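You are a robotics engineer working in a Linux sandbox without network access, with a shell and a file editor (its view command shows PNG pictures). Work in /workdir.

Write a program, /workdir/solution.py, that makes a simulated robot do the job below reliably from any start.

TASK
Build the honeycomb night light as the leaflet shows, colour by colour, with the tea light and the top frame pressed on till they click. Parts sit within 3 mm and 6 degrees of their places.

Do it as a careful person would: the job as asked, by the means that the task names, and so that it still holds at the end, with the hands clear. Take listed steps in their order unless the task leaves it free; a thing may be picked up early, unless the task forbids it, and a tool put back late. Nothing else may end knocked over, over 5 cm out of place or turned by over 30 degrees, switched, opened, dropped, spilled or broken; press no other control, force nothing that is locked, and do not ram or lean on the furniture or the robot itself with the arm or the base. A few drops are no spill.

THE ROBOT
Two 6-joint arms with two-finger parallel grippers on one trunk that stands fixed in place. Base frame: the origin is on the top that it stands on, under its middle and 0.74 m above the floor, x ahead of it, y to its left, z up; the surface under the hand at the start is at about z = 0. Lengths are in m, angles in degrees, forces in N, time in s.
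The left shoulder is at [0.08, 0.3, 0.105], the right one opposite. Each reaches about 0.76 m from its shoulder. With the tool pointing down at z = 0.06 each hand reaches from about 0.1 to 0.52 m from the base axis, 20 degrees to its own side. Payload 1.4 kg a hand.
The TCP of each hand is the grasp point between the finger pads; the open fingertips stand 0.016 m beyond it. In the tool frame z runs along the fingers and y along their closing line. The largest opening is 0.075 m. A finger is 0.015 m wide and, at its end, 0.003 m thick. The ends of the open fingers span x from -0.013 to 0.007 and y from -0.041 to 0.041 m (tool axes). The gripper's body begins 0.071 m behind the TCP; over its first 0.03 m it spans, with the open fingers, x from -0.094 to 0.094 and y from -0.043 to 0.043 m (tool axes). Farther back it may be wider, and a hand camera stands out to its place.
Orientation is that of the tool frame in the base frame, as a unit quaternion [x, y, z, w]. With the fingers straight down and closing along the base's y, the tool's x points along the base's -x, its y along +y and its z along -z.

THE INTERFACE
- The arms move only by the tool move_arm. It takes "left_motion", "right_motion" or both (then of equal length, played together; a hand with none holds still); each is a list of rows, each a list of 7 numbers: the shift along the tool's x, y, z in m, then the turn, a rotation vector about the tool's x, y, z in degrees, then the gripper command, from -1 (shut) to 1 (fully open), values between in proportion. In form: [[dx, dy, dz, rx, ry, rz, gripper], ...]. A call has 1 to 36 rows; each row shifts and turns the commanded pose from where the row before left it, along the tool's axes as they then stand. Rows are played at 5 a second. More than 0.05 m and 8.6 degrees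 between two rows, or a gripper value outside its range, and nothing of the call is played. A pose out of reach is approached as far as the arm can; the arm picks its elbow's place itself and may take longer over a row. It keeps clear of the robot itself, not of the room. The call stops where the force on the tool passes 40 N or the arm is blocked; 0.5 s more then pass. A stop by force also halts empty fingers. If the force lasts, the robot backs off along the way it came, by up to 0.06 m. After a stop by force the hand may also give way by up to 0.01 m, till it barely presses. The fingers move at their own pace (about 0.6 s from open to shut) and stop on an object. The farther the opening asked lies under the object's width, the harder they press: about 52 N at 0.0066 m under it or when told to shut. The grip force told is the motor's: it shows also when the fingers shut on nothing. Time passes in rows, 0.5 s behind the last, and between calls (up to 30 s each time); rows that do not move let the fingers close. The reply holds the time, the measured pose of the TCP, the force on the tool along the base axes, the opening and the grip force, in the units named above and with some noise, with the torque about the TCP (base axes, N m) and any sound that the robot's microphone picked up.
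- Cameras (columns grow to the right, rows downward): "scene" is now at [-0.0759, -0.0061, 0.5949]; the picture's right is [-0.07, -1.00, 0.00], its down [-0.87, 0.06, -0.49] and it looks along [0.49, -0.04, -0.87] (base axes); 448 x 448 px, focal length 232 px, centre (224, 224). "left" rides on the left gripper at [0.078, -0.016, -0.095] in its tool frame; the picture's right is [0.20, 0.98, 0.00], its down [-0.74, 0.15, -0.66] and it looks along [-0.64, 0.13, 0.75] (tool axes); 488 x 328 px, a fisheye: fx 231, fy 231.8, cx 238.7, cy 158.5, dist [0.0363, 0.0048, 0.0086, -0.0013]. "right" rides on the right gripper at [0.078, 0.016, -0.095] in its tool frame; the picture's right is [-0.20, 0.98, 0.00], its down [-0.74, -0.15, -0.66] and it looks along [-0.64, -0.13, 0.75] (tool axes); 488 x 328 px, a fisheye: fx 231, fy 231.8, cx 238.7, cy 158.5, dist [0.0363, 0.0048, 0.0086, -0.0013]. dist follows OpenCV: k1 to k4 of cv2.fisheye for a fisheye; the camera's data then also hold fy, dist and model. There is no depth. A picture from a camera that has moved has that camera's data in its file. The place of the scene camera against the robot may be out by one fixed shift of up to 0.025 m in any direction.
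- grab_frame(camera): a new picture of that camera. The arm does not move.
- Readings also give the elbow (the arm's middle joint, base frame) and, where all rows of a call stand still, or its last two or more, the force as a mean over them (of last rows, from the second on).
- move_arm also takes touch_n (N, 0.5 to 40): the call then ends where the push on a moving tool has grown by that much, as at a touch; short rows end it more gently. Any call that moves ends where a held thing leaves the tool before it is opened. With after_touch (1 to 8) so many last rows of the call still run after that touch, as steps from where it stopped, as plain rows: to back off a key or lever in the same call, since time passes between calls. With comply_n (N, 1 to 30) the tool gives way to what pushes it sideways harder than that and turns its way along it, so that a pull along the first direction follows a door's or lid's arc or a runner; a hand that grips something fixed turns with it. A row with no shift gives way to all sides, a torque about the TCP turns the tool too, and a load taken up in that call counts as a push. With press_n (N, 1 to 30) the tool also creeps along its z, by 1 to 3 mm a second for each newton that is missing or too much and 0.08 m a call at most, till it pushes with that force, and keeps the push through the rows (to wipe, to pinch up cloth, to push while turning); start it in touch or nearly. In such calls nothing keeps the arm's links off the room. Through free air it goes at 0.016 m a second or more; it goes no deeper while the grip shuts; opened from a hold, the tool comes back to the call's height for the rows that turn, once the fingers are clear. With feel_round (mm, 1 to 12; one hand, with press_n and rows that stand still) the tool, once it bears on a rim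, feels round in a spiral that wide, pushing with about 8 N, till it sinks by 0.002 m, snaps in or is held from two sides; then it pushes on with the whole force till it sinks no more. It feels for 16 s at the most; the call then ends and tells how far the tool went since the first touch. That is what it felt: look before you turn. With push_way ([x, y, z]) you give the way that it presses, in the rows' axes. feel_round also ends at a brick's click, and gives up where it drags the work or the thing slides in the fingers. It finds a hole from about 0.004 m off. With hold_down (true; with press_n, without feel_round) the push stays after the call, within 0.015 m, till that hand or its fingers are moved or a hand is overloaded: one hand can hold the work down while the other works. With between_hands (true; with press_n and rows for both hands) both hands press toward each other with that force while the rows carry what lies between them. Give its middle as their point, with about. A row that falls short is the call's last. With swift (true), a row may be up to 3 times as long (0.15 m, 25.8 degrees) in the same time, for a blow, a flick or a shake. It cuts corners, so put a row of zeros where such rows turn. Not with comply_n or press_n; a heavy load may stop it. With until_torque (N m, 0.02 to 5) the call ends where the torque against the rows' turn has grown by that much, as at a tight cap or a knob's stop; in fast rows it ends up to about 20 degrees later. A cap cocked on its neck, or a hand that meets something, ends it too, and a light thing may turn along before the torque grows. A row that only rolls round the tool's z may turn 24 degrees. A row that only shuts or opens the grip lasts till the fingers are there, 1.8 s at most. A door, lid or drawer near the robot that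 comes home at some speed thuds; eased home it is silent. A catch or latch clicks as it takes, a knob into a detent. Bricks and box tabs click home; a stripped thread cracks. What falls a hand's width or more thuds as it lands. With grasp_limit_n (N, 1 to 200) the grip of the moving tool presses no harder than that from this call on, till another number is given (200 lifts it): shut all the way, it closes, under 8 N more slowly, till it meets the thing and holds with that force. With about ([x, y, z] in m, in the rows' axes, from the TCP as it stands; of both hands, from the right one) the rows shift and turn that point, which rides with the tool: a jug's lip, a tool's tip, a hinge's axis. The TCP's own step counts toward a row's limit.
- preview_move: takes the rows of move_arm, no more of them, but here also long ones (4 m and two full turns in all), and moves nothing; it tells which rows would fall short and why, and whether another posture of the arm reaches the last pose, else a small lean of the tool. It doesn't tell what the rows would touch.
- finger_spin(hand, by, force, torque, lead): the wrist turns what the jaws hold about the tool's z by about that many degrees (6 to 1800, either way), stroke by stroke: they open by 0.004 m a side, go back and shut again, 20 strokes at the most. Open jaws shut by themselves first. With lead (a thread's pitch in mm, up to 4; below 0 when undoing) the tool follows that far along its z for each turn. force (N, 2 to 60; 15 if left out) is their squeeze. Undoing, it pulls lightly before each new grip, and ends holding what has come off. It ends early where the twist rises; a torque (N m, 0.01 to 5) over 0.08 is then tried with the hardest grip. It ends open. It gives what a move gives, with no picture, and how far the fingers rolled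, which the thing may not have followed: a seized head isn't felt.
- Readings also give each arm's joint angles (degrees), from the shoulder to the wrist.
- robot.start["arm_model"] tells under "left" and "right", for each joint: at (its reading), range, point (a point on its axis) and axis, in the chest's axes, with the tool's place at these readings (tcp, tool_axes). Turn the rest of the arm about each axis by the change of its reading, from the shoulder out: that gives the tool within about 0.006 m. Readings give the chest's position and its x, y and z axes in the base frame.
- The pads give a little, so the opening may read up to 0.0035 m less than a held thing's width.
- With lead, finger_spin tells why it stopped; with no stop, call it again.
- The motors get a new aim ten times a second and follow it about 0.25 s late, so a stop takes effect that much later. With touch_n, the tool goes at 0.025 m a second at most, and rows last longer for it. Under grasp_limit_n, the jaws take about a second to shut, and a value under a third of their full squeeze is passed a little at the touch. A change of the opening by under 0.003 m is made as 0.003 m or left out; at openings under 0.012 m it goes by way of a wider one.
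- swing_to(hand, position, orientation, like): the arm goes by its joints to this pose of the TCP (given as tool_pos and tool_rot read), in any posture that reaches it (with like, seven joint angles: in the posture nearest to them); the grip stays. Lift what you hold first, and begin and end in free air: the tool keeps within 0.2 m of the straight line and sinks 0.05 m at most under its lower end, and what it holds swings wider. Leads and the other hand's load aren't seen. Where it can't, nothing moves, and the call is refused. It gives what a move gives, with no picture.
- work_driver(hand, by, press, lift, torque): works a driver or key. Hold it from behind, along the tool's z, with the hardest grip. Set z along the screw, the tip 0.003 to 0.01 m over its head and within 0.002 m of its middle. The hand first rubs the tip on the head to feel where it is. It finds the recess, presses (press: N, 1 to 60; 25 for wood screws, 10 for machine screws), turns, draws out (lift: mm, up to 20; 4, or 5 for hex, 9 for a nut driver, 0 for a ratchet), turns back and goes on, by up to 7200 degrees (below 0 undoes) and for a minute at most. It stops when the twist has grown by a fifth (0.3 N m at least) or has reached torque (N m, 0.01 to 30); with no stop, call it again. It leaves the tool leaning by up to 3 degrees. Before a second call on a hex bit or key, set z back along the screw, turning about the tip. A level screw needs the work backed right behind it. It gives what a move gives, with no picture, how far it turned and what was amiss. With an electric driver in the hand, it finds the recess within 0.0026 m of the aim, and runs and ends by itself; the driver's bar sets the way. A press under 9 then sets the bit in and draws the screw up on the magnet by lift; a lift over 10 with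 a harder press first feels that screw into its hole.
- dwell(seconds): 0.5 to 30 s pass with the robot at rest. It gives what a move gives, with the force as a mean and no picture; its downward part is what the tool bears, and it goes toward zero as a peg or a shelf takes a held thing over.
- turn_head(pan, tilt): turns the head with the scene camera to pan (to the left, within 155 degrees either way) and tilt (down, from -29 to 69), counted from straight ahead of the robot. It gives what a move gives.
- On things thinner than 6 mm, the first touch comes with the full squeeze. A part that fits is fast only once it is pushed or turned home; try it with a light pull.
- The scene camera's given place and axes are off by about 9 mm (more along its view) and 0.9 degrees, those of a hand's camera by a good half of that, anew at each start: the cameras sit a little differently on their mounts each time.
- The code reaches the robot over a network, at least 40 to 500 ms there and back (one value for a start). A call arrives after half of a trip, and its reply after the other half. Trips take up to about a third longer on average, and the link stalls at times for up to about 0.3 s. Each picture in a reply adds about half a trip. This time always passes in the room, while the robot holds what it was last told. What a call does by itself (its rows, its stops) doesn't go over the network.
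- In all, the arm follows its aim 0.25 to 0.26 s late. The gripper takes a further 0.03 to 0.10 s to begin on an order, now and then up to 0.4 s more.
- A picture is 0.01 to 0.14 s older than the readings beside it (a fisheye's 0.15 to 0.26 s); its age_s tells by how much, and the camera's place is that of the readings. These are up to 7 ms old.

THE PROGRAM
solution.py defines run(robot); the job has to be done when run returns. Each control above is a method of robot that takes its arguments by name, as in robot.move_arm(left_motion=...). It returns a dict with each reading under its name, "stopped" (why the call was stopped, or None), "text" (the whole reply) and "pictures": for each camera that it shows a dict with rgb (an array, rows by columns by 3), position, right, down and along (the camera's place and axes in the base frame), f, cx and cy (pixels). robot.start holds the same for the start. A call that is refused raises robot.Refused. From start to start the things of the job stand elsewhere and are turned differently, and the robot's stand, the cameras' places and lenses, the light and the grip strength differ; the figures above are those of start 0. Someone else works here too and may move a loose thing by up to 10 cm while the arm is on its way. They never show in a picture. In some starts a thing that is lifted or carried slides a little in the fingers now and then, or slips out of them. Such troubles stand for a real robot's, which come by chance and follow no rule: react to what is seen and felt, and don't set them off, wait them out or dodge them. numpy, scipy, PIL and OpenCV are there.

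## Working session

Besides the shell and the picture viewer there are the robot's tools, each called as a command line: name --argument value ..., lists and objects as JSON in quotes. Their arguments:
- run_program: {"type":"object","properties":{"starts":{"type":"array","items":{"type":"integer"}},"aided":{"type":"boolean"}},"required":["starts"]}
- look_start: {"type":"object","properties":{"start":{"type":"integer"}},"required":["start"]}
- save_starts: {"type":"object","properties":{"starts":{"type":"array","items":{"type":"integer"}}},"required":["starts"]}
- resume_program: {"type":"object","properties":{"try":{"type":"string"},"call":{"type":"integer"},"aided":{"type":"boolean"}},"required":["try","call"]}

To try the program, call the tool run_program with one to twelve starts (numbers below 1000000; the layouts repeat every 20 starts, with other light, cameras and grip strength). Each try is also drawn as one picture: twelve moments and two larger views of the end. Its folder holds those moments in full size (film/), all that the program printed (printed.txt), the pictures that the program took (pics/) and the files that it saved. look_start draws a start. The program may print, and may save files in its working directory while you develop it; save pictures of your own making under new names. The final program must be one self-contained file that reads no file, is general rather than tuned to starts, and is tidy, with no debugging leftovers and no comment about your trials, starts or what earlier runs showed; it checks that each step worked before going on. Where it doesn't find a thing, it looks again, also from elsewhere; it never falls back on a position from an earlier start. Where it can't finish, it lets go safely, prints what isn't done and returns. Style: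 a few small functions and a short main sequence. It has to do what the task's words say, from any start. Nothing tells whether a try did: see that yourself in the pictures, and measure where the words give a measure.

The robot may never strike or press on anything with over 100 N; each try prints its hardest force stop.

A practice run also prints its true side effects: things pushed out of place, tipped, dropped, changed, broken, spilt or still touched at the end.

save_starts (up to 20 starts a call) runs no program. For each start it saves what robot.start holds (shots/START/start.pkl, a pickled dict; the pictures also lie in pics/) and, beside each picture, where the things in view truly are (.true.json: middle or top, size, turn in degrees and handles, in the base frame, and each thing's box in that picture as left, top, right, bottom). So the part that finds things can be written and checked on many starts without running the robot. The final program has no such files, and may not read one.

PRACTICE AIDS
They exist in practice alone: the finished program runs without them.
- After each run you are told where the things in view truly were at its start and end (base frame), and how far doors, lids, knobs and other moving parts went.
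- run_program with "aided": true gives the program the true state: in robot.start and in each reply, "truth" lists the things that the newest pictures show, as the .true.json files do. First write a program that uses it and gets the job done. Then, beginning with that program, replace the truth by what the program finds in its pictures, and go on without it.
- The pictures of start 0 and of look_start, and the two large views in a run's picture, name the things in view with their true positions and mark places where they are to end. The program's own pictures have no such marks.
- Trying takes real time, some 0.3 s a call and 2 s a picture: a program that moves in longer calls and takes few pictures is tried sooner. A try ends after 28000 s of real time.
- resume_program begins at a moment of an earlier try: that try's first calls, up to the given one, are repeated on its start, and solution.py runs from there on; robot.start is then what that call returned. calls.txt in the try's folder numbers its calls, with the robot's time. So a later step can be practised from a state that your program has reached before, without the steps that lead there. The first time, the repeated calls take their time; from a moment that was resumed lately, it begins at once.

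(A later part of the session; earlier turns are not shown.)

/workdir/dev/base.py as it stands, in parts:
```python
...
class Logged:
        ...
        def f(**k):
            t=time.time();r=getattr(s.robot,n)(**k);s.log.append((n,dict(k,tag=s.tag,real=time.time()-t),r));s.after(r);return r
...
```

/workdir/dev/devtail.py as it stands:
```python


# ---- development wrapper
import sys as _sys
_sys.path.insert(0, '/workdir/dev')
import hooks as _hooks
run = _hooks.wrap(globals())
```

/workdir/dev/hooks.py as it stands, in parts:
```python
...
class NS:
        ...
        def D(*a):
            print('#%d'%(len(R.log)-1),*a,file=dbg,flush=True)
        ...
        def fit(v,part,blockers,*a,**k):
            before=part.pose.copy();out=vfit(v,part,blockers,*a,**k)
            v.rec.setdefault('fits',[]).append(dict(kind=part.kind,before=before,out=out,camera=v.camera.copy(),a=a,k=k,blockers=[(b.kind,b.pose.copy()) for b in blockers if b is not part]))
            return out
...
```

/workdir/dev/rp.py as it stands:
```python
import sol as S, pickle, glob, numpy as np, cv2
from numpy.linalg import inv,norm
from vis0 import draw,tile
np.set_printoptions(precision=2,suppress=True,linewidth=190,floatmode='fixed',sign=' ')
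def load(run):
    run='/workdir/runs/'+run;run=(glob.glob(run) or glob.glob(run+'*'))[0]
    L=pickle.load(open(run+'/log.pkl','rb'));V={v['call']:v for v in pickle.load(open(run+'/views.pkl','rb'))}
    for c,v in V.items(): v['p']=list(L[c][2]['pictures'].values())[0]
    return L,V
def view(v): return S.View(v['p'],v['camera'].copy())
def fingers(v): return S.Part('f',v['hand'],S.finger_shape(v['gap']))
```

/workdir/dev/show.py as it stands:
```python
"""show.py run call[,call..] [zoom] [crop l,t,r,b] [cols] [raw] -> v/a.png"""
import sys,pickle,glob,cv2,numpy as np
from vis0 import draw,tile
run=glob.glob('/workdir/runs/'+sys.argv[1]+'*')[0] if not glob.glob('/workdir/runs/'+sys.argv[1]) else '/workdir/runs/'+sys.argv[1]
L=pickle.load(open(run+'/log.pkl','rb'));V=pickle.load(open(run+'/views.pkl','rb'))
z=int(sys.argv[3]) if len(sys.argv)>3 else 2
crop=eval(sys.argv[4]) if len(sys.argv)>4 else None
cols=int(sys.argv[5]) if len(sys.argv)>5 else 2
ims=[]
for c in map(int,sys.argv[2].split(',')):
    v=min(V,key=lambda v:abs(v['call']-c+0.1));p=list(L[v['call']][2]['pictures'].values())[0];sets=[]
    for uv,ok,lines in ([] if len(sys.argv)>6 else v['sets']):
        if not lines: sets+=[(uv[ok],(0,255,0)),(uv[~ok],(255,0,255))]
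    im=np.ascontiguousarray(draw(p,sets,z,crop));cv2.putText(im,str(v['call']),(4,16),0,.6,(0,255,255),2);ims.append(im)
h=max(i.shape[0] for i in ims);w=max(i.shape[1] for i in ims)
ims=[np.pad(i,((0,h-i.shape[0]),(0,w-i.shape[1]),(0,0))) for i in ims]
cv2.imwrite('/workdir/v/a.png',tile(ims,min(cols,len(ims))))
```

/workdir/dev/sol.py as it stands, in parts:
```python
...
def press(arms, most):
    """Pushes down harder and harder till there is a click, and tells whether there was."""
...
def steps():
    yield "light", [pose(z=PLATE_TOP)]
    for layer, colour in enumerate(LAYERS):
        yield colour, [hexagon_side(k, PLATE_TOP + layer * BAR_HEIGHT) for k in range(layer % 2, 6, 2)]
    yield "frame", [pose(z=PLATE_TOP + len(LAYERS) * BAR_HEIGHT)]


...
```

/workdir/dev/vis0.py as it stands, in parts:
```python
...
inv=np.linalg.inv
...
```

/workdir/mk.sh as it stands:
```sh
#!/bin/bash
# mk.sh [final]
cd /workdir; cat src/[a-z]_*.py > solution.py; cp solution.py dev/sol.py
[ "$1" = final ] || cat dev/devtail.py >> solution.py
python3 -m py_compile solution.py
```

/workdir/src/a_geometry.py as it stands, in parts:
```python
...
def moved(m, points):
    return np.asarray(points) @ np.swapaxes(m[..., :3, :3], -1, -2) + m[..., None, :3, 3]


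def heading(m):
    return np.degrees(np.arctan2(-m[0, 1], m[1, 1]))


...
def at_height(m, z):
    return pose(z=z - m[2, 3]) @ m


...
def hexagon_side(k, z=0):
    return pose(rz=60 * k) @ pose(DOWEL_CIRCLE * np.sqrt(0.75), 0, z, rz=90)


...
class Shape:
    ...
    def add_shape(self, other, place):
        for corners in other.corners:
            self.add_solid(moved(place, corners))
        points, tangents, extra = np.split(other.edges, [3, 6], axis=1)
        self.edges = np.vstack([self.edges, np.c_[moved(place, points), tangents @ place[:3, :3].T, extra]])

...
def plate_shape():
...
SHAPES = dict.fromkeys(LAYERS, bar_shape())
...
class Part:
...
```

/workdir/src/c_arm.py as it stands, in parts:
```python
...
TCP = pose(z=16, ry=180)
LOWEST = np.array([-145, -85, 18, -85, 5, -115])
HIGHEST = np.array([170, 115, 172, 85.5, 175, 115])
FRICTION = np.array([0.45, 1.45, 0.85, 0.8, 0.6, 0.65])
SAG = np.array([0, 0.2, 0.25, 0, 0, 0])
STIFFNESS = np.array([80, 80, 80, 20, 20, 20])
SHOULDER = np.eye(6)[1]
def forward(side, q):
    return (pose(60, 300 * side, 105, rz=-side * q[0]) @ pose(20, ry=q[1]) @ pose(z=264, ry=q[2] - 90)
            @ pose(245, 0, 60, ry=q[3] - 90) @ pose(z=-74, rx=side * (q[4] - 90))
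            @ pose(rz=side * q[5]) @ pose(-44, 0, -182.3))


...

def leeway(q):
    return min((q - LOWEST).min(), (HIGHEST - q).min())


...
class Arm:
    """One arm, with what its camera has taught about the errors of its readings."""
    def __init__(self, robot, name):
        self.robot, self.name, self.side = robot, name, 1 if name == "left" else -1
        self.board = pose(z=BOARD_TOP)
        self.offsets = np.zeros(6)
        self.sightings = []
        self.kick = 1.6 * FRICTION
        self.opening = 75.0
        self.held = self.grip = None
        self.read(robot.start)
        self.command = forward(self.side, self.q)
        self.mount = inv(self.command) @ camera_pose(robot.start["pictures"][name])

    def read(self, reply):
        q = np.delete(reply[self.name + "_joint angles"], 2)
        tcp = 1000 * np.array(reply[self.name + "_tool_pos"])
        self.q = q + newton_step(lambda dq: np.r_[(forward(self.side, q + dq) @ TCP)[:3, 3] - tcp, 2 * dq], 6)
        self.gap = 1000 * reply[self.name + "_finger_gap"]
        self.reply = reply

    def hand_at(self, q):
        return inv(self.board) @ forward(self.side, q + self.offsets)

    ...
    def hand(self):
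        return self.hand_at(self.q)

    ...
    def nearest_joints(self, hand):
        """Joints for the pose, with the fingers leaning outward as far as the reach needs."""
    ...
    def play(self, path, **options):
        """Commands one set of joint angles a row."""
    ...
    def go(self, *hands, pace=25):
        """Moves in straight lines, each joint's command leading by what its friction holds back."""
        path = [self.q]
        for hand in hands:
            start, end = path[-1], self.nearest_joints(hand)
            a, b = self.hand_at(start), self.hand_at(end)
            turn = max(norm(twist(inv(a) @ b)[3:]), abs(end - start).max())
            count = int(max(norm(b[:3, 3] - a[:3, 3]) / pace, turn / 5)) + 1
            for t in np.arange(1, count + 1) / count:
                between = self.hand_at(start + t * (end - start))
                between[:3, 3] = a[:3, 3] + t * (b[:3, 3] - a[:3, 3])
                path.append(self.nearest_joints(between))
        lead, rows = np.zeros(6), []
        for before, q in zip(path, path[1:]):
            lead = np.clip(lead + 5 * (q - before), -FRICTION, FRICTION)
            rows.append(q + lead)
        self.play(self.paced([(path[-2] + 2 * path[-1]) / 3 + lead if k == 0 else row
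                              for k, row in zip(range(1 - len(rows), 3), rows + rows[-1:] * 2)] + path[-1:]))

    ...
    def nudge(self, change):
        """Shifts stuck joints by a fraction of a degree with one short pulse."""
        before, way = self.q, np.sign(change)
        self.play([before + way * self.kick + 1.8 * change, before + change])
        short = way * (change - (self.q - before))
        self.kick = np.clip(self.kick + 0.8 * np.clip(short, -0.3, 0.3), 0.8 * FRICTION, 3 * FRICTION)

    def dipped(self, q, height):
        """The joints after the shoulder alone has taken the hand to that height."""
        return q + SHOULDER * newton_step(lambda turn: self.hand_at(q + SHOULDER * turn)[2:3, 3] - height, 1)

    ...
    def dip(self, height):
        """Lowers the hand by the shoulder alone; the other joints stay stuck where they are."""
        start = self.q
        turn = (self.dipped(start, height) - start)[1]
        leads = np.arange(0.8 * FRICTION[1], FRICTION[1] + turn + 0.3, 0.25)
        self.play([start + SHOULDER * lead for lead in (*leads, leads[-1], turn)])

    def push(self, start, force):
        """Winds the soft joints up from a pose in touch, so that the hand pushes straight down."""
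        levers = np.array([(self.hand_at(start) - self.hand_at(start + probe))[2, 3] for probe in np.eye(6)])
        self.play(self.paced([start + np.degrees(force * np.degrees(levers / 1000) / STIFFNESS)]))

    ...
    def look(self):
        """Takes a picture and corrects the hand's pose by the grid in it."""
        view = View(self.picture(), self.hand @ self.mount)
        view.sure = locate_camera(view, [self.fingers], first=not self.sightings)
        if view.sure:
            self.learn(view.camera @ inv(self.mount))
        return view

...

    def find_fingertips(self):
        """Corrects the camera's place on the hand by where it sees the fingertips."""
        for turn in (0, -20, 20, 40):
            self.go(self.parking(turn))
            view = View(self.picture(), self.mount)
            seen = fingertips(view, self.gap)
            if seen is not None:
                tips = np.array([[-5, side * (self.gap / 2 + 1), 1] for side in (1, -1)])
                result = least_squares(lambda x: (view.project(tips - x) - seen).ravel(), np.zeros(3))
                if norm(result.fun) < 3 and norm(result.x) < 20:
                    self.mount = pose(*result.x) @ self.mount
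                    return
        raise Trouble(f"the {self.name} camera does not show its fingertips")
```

```bash
cd /workdir && python3 - <<'E'
p='src/c_arm.py';s=open(p).read()
s=s.replace('''FRICTION = np.array([0.45, 1.45, 0.85, 0.8, 0.6, 0.65])
SAG = np.array([0, 0.2, 0.25, 0, 0, 0])''','''FRICTION = np.array([0.48, 1.27, 1.0, 0.95, 0.78, 0.85])
SAG = np.array([0, 0.1, 0.35, 0, 0, 0])''')
s=s.replace("self.kick = 1.6 * FRICTION","self.kick = 1.3 * FRICTION")
s=s.replace('''def leeway(q):
    return min((q - LOWEST).min(), (HIGHEST - q).min())
''','''def reach(q, point=(0, 0, 0)):
    """How far a point of the hand is from the arm's upright axis."""
    return norm(moved(forward(1, q), point)[0, :2] - [60, 300])


def friction(q):
    """By how much each joint's command must lead; the shoulder's share grows with its load."""
    return FRICTION * (1 + SHOULDER * (reach(q) / 330 - 1))


def leeway(q):
    """Degrees left before a joint is at its end or the camera meets the arm's foot."""
    return min((q - LOWEST).min(), (HIGHEST - q).min(), (reach(q, (-78, 0, 111)) - 97) / 2)
''')
s=s.replace("-FRICTION, FRICTION)","-friction(q), friction(q))")
s=s.replace("        before, way = self.q, np.sign(change)\n","        before, way, change = self.q, np.sign(change), np.clip(change, -1, 1)\n")
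a=s.index("        start = self.q\n        turn =");b=s.index("    def push")
s=s[:a]+'''        for extra in (0.1, 0.4, 0.9):
            start, turn = self.q, (self.dipped(self.q, height) - self.q)[1]
            if self.hand[2, 3] < height + 1.5:
                break
            leads = friction(start)[1] + np.linspace(-0.2, turn + extra, int(3 * turn) + 2)
            self.play([start + SHOULDER * lead for lead in (*leads, leads[-1], turn)])

'''+s[b:]
s=s.replace('''    def find_fingertips(self''','''    def resync(self):
        """Sets the robot's commanded pose anew, after a move that was not played out."""
        tcp = self.command @ TCP
        self.read(self.robot.swing_to(hand=self.name, position=(tcp[:3, 3] / 1000).tolist(),
                                      orientation=Rotation.from_matrix(tcp[:3, :3]).as_quat().tolist(),
                                      like=self.reply[self.name + "_joint angles"]))

    def find_fingertips(self''')
open(p,'w').write(s)
E
./mk.sh; cat >> dev/hooks.py <<'E'

def restore(S,R,run,call):
    """Arms and plate as they were in an earlier run."""
    L=pickle.load(open(f'/workdir/runs/{run}/log.pkl','rb'));V=[v for v in pickle.load(open(f'/workdir/runs/{run}/views.pkl','rb')) if v['call']<=call]
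    now=R.start;R.start=L[0][2];arms=[S.Arm(R,n) for n in ('left','right')];R.start=now
    for a in arms:
        C=a.command@S.TCP
        for n,k,r in L[1:call+1]:
            for row in k.get(a.name+'_motion',[]): C=C@S.pose(*np.array(row[:6])*[1000,1000,1000,1,1,1]);a.opening=37.5*(row[6]+1)
        a.command=C@np.linalg.inv(S.TCP);a.read(now);mine=[v for v in V if v.get('arm')==a.name];v=mine[-1]
        a.board,a.mount,a.offsets=v['board'],v['mount'],v['offsets'];a.sightings=[(v['q'],v['hand']) for v in mine[-12:]]
    pl=[f for v in V for f in v.get('fits',[]) if f['kind']=='plate'][-1]['out'][0]
    return arms,S.Part('plate',pl,S.plate_shape())
E
cat > dev/exp.py <<'E'
import numpy as np, hooks
from numpy.linalg import inv,norm
def run(S,R,D):
    pose,twist=S.pose,S.twist
    arms,plate=hooks.restore(S,R,'011_start12',435)
    for k,seats in list(S.steps())[:-1]:
        for s in seats: plate.shape.add_shape(S.SHAPES[k],s)
    fr=S.Part('frame',plate.pose@pose(z=50))
    def go(a,*h,**k):
        a.go(*h,**k);q=a.nearest_joints(h[-1]);D('go',a.name,'dq',a.q-q,'dx',a.hand[:3,3]-a.hand_at(q)[:3,3])
    def see(a):
        v=a.look();fr.pose,sh=v.fit(fr,[a.fingers,plate],[.5,.5,3,3,3,1],(2,2,3,0,0,0));plate.pose,s2=v.fit(plate,[a.fingers,fr],S.RESTING,(3,3,0,0,0,0))
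        D('frame %.2f %.2f'%(sh,s2),twist(inv(plate.pose)@fr.pose),twist(plate.pose)[[0,1,5]])
    a=arms[1];q=a.q;a.resync();D('resync',a.q-q,a.reply['clock'])
    def over(a,k):
        H=lambda z:min([plate.pose@S.hexagon_side(k,z)@pose(rz=f) for f in (0,180)],key=lambda m:abs(S.heading(m)))@pose(rx=-a.side*12)
        a.opening=3;go(a,H(110),H(90));see(a);go(a,H(66 if k%2==0 else 61),pace=10);see(a);D('at',twist(inv(H(66))@a.hand));a.dip(55 if k%2==0 else 50);see(a)
    over(arms[0],2);D('A',S.press([arms[0]],36));see(arms[0])
    over(arms[1],5);D('B',S.press(arms,32));see(arms[0]);see(arms[1])
    for a in arms: go(a,S.at_height(a.hand,100));see(a)
E
```

```text
(no output)
```

resume_program --try "011_start12" --call 435 --aided true

```text
start 12: the program ran to its end; ended at 724 s after 45 calls; force stops 0; side effects: none; picture: runs/012_start12/film.png
truly, at the start (base frame, m): dowelled hexagon plate middle [0.301, 0.019, 0.051], turned -88.0 degrees; blue drilled bar middle [0.238, 0.193, 0.031], turned 2.0 degrees; blue drilled bar middle [0.356, -0.104, 0.031], turned 2.0 degrees; blue drilled bar middle [0.346, 0.296, 0.031], turned 2.0 degrees; green drilled bar middle [0.35, 0.146, 0.031], turned 2.0 degrees; green drilled bar middle [0.237, 0.243, 0.031], turned 2.0 degrees; green drilled bar middle [0.248, -0.157, 0.031], turned 2.0 degrees; yellow drilled bar middle [0.236, 0.293, 0.031], turned 2.0 degrees; yellow drilled bar middle [0.358, -0.154, 0.031], turned 2.0 degrees; yellow drilled bar middle [0.348, 0.196, 0.031], turned 2.0 degrees; red drilled bar middle [0.246, -0.107, 0.031], turned 2.0 degrees; red drilled bar middle [0.347, 0.246, 0.031], turned 2.0 degrees; red drilled bar middle [0.24, 0.143, 0.031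], turned 2.0 degrees; battery tea light middle [0.272, 0.354, 0.038], turned -88.0 degrees; hexagon top frame middle [0.309, -0.269, 0.032], turned -88.0 degrees; black craft board middle [0.301, 0.019, 0.014], turned -88.0 degrees
truly, at the end (base frame, m): dowelled hexagon plate middle [0.293, 0.025, 0.051], turned -87.0 degrees; blue drilled bar middle [0.267, 0.065, 0.032], turned -147.0 degrees; blue drilled bar middle [0.34, 0.027, 0.032], turned 92.0 degrees; blue drilled bar middle [0.271, -0.017, 0.032], turned -27.0 degrees; green drilled bar middle [0.318, -0.015, 0.042], turned 32.0 degrees; green drilled bar middle [0.314, 0.067, 0.042], turned -27.0 degrees; green drilled bar middle [0.245, 0.023, 0.042], turned 92.0 degrees; yellow drilled bar middle [0.34, 0.027, 0.052], turned -88.0 degrees; yellow drilled bar middle [0.267, 0.065, 0.052], turned 33.0 degrees; yellow drilled bar middle [0.271, -0.017, 0.052], turned -27.0 degrees; red drilled bar middle [0.314, 0.067, 0.062], turned -28.0 degrees; red drilled bar middle [0.318, -0.015, 0.062], turned 33.0 degrees; red drilled bar middle [0.245, 0.023, 0.062], turned -87.0 degrees; battery tea light middle [0.293, 0.025, 0.046], turned -89.0 degrees; hexagon top frame middle [0.293, 0.025, 0.073], turned -87.0 degrees; black craft board middle [0.301, 0.019, 0.014], turned -88.0 degrees
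```

```bash
cd /workdir; f(){ sed 's/np.float64//g; s/  */ /g' | cut -c1-200; }; cat runs/012_start12/dbg.txt | f; python3 dev/show.py 012 7,18,25,39 2 "(60,0,440,250)" 2 raw
```

```text
#1 resync [ 0.25 0.04 0.01 -0.02 0.08 0.01] 667.0
#2 go left dq [-0.01 -0.05 -0.20 0.56 0.03 0.03] dx [-1.09 1.08 0.89]
#3 frame 0.78 0.59 [ 0.19 -0.13 49.57 0.06 -0.32 0.00] [-8.19 16.94 0.77]
#4 go left dq [ 0.05 -0.14 -0.16 0.55 0.18 0.19] dx [-0.98 1.09 1.04]
#5 frame 0.80 0.61 [ 0.15 -0.16 49.59 0.12 -0.46 0.01] [-8.16 16.97 0.79]
#5 at [-0.55 1.40 1.53 0.18 -0.09 -0.00]
#9 frame 0.65 0.59 [ 0.40 -0.40 52.60 -3.02 -2.82 0.07] [-8.09 16.66 0.67]
#10 press 4 [-0.6, 1.0, 2.7] [0.01, -0.03, -0.03] [ 0.06 -0.02 -0.00 0.02 0.12 -0.00] [-0.07 0.09 -0.00]
#11 press 8 [-0.5, 1.6, 4.3] [-0.02, -0.08, 0.02] [-0.03 0.03 0.01 0.06 0.21 -0.01] [ 0.27 0.80 -0.43]
#12 press 12 [-1.2, 0.9, 9.3] [0.05, -0.08, -0.01] [ 0.08 0.11 0.08 0.06 0.32 -0.01] [-0.23 0.88 -1.26]
#13 press 16 [-0.2, 0.9, 12.9] [0.1, -0.11, 0.0] [ 0.03 0.19 0.12 0.03 0.38 -0.10] [-0.01 1.36 -1.87]
#14 press 20 [0.5, 0.3, 16.5] [0.15, -0.03, 0.02] [-0.06 0.26 0.18 0.01 0.42 -0.10] [ 0.23 1.95 -2.59]
#15 press 24 [-0.4, 1.3, 20.9] [0.16, -0.11, 0.01] [ 0.04 0.38 0.23 0.04 0.53 -0.11] [-0.26 2.10 -3.47]
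#16 press 28 [1.5, 0.1, 22.1] [0.2, -0.15, 0.0] [ 0.03 0.50 0.63 0.02 0.48 -0.10] [-1.90 3.30 -5.88]
#17 press 32 [0.9, 1.1, 24.9] [0.11, -0.13, 0.01] [-0.04 0.97 0.70 0.02 0.52 -0.11] [-2.03 4.07 -8.61]
#18 press 36 [0.4, 0.3, 28.2] [0.17, -0.16, 0.03] [-0.05 0.96 0.84 -0.03 0.32 -0.11] [-2.76 3.91 -8.96]
#19 A False
#20 frame 0.84 0.61 [ 0.12 -0.43 53.06 -4.07 -3.81 0.07] [-8.02 16.45 0.87]
#21 go right dq [ 0.17 0.03 0.21 -0.00 0.41 0.33] dx [-0.75 -0.50 -1.25]
#22 frame 0.80 0.75 [ 0.07 -0.30 53.82 -4.36 -3.34 -0.13] [-8.28 16.02 0.90]
#23 go right dq [-0.10 0.17 -0.62 0.84 0.05 -0.05] dx [-0.21 -1.33 1.78]
#24 frame 0.82 0.72 [ 0.37 -0.25 51.69 -2.02 -2.01 0.22] [-8.26 16.06 0.94]
#24 at [-1.29 -2.36 -2.64 -0.16 0.42 -0.22]
#28 frame 0.88 0.74 [ 0.03 -0.31 49.82 0.16 -0.11 -0.01] [-8.26 15.96 0.93]
#29 press 4 [0.2, 1.3, 2.2] [0.0, -0.06, -0.02] [-0.08 -0.05 -0.29 0.15 -0.12 -0.01] [ 0.73 -0.50 1.66]
#30 press 4 [1.3, 0.3, 3.7] [-0.01, 0.0, 0.02] [-0.02 -0.04 0.01 -0.05 0.00 -0.00] [ 0.24 0.04 0.16]
#31 press 8 [0.6, 0.5, 5.6] [0.06, -0.02, -0.01] [-0.02 -0.03 -0.21 0.12 0.01 -0.00] [ 0.51 -0.26 1.08]
#32 press 8 [1.5, 1.6, 6.5] [-0.01, 0.01, 0.0] [-0.01 0.05 -0.00 -0.06 0.10 -0.00] [ 0.43 -0.11 -0.44]
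#33 press 12 [0.2, -0.5, 8.6] [0.07, -0.01, -0.02] [-0.05 0.02 -0.11 0.08 0.08 0.01] [ 0.53 0.25 0.33]
#34 press 12 [0.2, -1.3, 9.1] [0.03, -0.06, 0.05] [ 0.01 0.04 0.12 -0.13 0.19 -0.00] [ 0.36 -0.42 -0.94]
#35 press 16 [0.3, -0.6, 11.0] [0.05, 0.01, -0.03] [-0.07 0.08 -0.04 0.08 0.18 0.01] [ 0.53 0.79 -0.40]
#36 press 16 [0.4, 0.6, 12.1] [-0.01, -0.04, 0.0] [ 0.01 0.17 0.14 -0.14 0.20 -0.10] [ 0.33 -0.54 -1.81]
#37 TEXT 716.2 ['heard: snap'] None ["left joints allow a turn about the tool's z of", 'heard', 'truth']
#37 press 20 [-0.4, 0.1, 16.4] [0.1, -0.05, -0.01] [ 0.00 0.20 0.17 -0.03 0.30 -0.09] [-0.08 1.26 -2.07]
#39 B True
#40 frame 0.77 0.60 [-0.15 -0.29 47.85 -0.00 -0.46 0.29] [-8.20 16.20 0.72]
#41 frame 0.85 0.73 [-0.11 -0.16 48.30 0.16 0.09 0.14] [-8.40 15.96 0.99]
#42 go left dq [-0.11 -0.49 -0.15 -0.06 -0.10 -0.11] dx [ 0.81 -0.26 3.28]
#43 frame 0.83 0.67 [ 0.09 -0.01 48.44 0.07 -0.34 -0.00] [-8.40 16.02 1.01]
#44 go right dq [-0.01 -0.17 0.29 -0.45 0.14 0.05] dx [ 0.98 0.25 -0.42]
#45 frame 0.81 0.70 [ 0.06 0.01 48.81 0.06 0.07 -0.01] [-8.46 15.91 1.10]
#45 end real 221s cpu 3s
```

View /workdir/v/a.png

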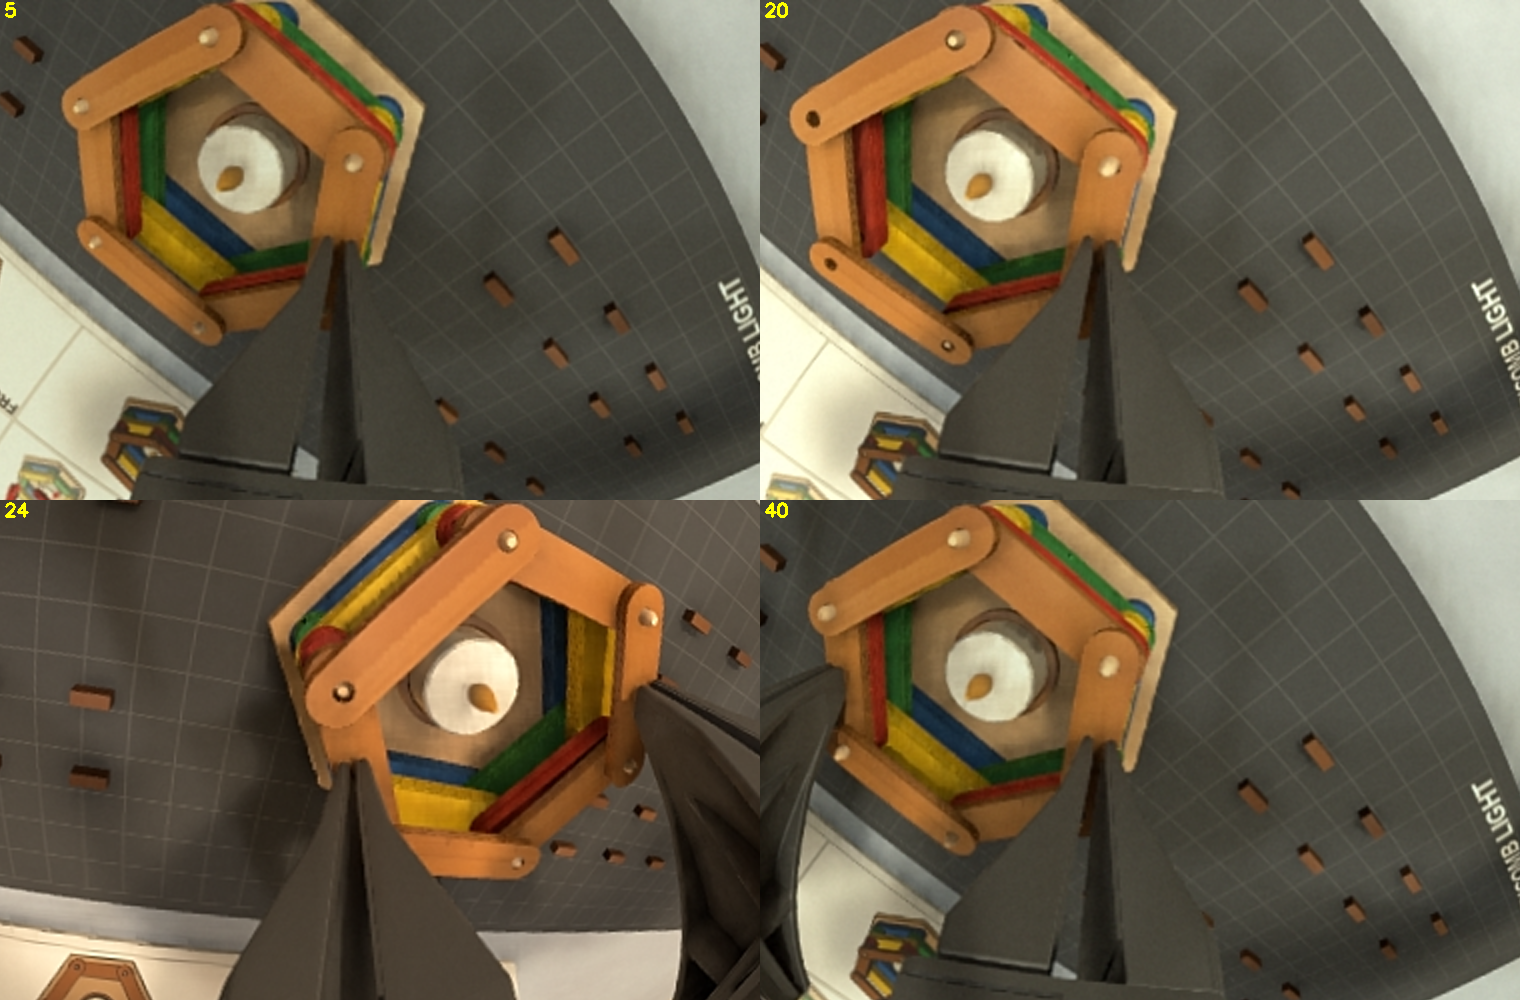

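```bash
cd /workdir && mv dev/exp.py dev/exp2.py; cat > dev/t8.py <<'E'
from rp import *
from scipy.optimize import least_squares
def feats(q):
    r=S.reach(q,(44,0,150));e=20+264*np.sin(np.radians(q[1]));F=S.forward(1,np.r_[0,q[1:]]);pitch=q[1]+q[2]+q[3]-180
    return np.array([(r-300)/100,(r-e-220)/100,pitch/20,(q[4]-90)/20])
for run,h in (('011_start12','left'),('011_start12','right'),('011_start2','right'),('009_start0','left'),('011_start3','left'),('010_start11','left')):
    L,V=load(run);W=[v for v in V.values() if v.get('arm')==h and v['sure'] and v['call']>20];side=1 if h=='left' else -1
    if run=='011_start3': W=W[:-1]
    Fs=np.array([feats(v['q']) for v in W])
    for flex in (0,1):
        def res(x):
            B=inv(W[-1]['board']@S.pose(*x[:3],rz=x[3]));M=S.pose(*x[10:16])
            return np.array([S.twist(inv(B@S.forward(side,v['q']+x[4:10]+flex*np.r_[0,f*x[16:20],0])@M)@v['hand']) for v,f in zip(W[::2],Fs[::2])])
        pr=np.array([10,10,1,3]+[3]*6+[2,2,2,.6,.6,.6]+[1]*4)
        x=least_squares(lambda x:np.r_[(res(x)/[1,1,1,.25,.25,.25]).ravel(),x/pr],np.zeros(20),max_nfev=4).x
        print(run,h,len(W),'rms',res(x).std(0),'mount',x[10:16],'flex',x[16:], 'z %.1f'%x[2])
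E
python3 dev/t8.py
```

```text
011_start12 left 102 rms [ 0.44  0.69  0.83  0.37  0.21  0.10] mount [-1.68 -0.18  1.14 -0.05 -0.82 -0.09] flex [ 0.00  0.00  0.00  0.00] z -0.1
011_start12 left 102 rms [ 0.43  0.43  0.56  0.33  0.15  0.10] mount [-0.62 -0.01  0.51 -0.12 -0.94 -0.08] flex [ 0.32 -0.18 -0.83 -0.98] z -0.1
011_start12 right 45 rms [ 0.64  0.32  0.64  0.17  0.19  0.09] mount [-2.11  0.16  0.33  0.26 -0.01  0.11] flex [ 0.00  0.00  0.00  0.00] z 0.0
011_start12 right 45 rms [ 0.44  0.33  0.46  0.13  0.14  0.09] mount [-1.34  0.05 -0.23  0.15 -0.09  0.11] flex [ 0.27  0.30 -0.08 -0.52] z 0.1
011_start2 right 117 rms [ 0.61  1.02  1.08  0.30  0.22  0.15] mount [-1.11  1.34  1.84 -0.04 -0.30 -1.21] flex [ 0.00  0.00  0.00  0.00] z -1.1
011_start2 right 117 rms [ 0.54  0.70  0.59  0.19  0.15  0.13] mount [-0.61  1.32  1.19  0.06 -0.32 -1.31] flex [ 0.31 -0.22 -0.55 -0.33] z -1.0
009_start0 left 25 rms [ 0.32  0.45  0.65  0.28  0.11  0.17] mount [-1.55  0.01  1.67 -0.12 -0.65 -0.05] flex [ 0.00  0.00  0.00  0.00] z -0.3
009_start0 left 25 rms [ 0.34  0.35  0.36  0.20  0.10  0.14] mount [-0.92  1.25  0.64  0.34 -0.75  0.03] flex [ 0.29 -0.43 -0.75  0.66] z -0.1
011_start3 left 15 rms [ 3.14  1.12  1.03  0.10  0.06  0.07] mount [-0.05  0.77  4.78  0.35 -0.79 -0.00] flex [ 0.00  0.00  0.00  0.00] z -1.9
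011_start3 left 15 rms [ 2.99  1.08  0.57  0.13  0.10  0.08] mount [-0.02  0.77  3.84  0.15 -0.30  0.01] flex [ 0.30 -1.88  0.21  1.00] z -1.4
010_start11 left 11 rms [ 0.21  0.56  0.71  0.07  0.09  0.04] mount [ 0.15  0.08  1.30  0.23 -1.45 -0.03] flex [ 0.00  0.00  0.00  0.00] z -0.2
010_start11 left 11 rms [ 0.28  0.46  0.36  0.12  0.03  0.05] mount [ 0.14 -0.08  0.71 -0.06 -1.06 -0.03] flex [ 0.34  0.25 -0.18  0.48] z -0.1
```

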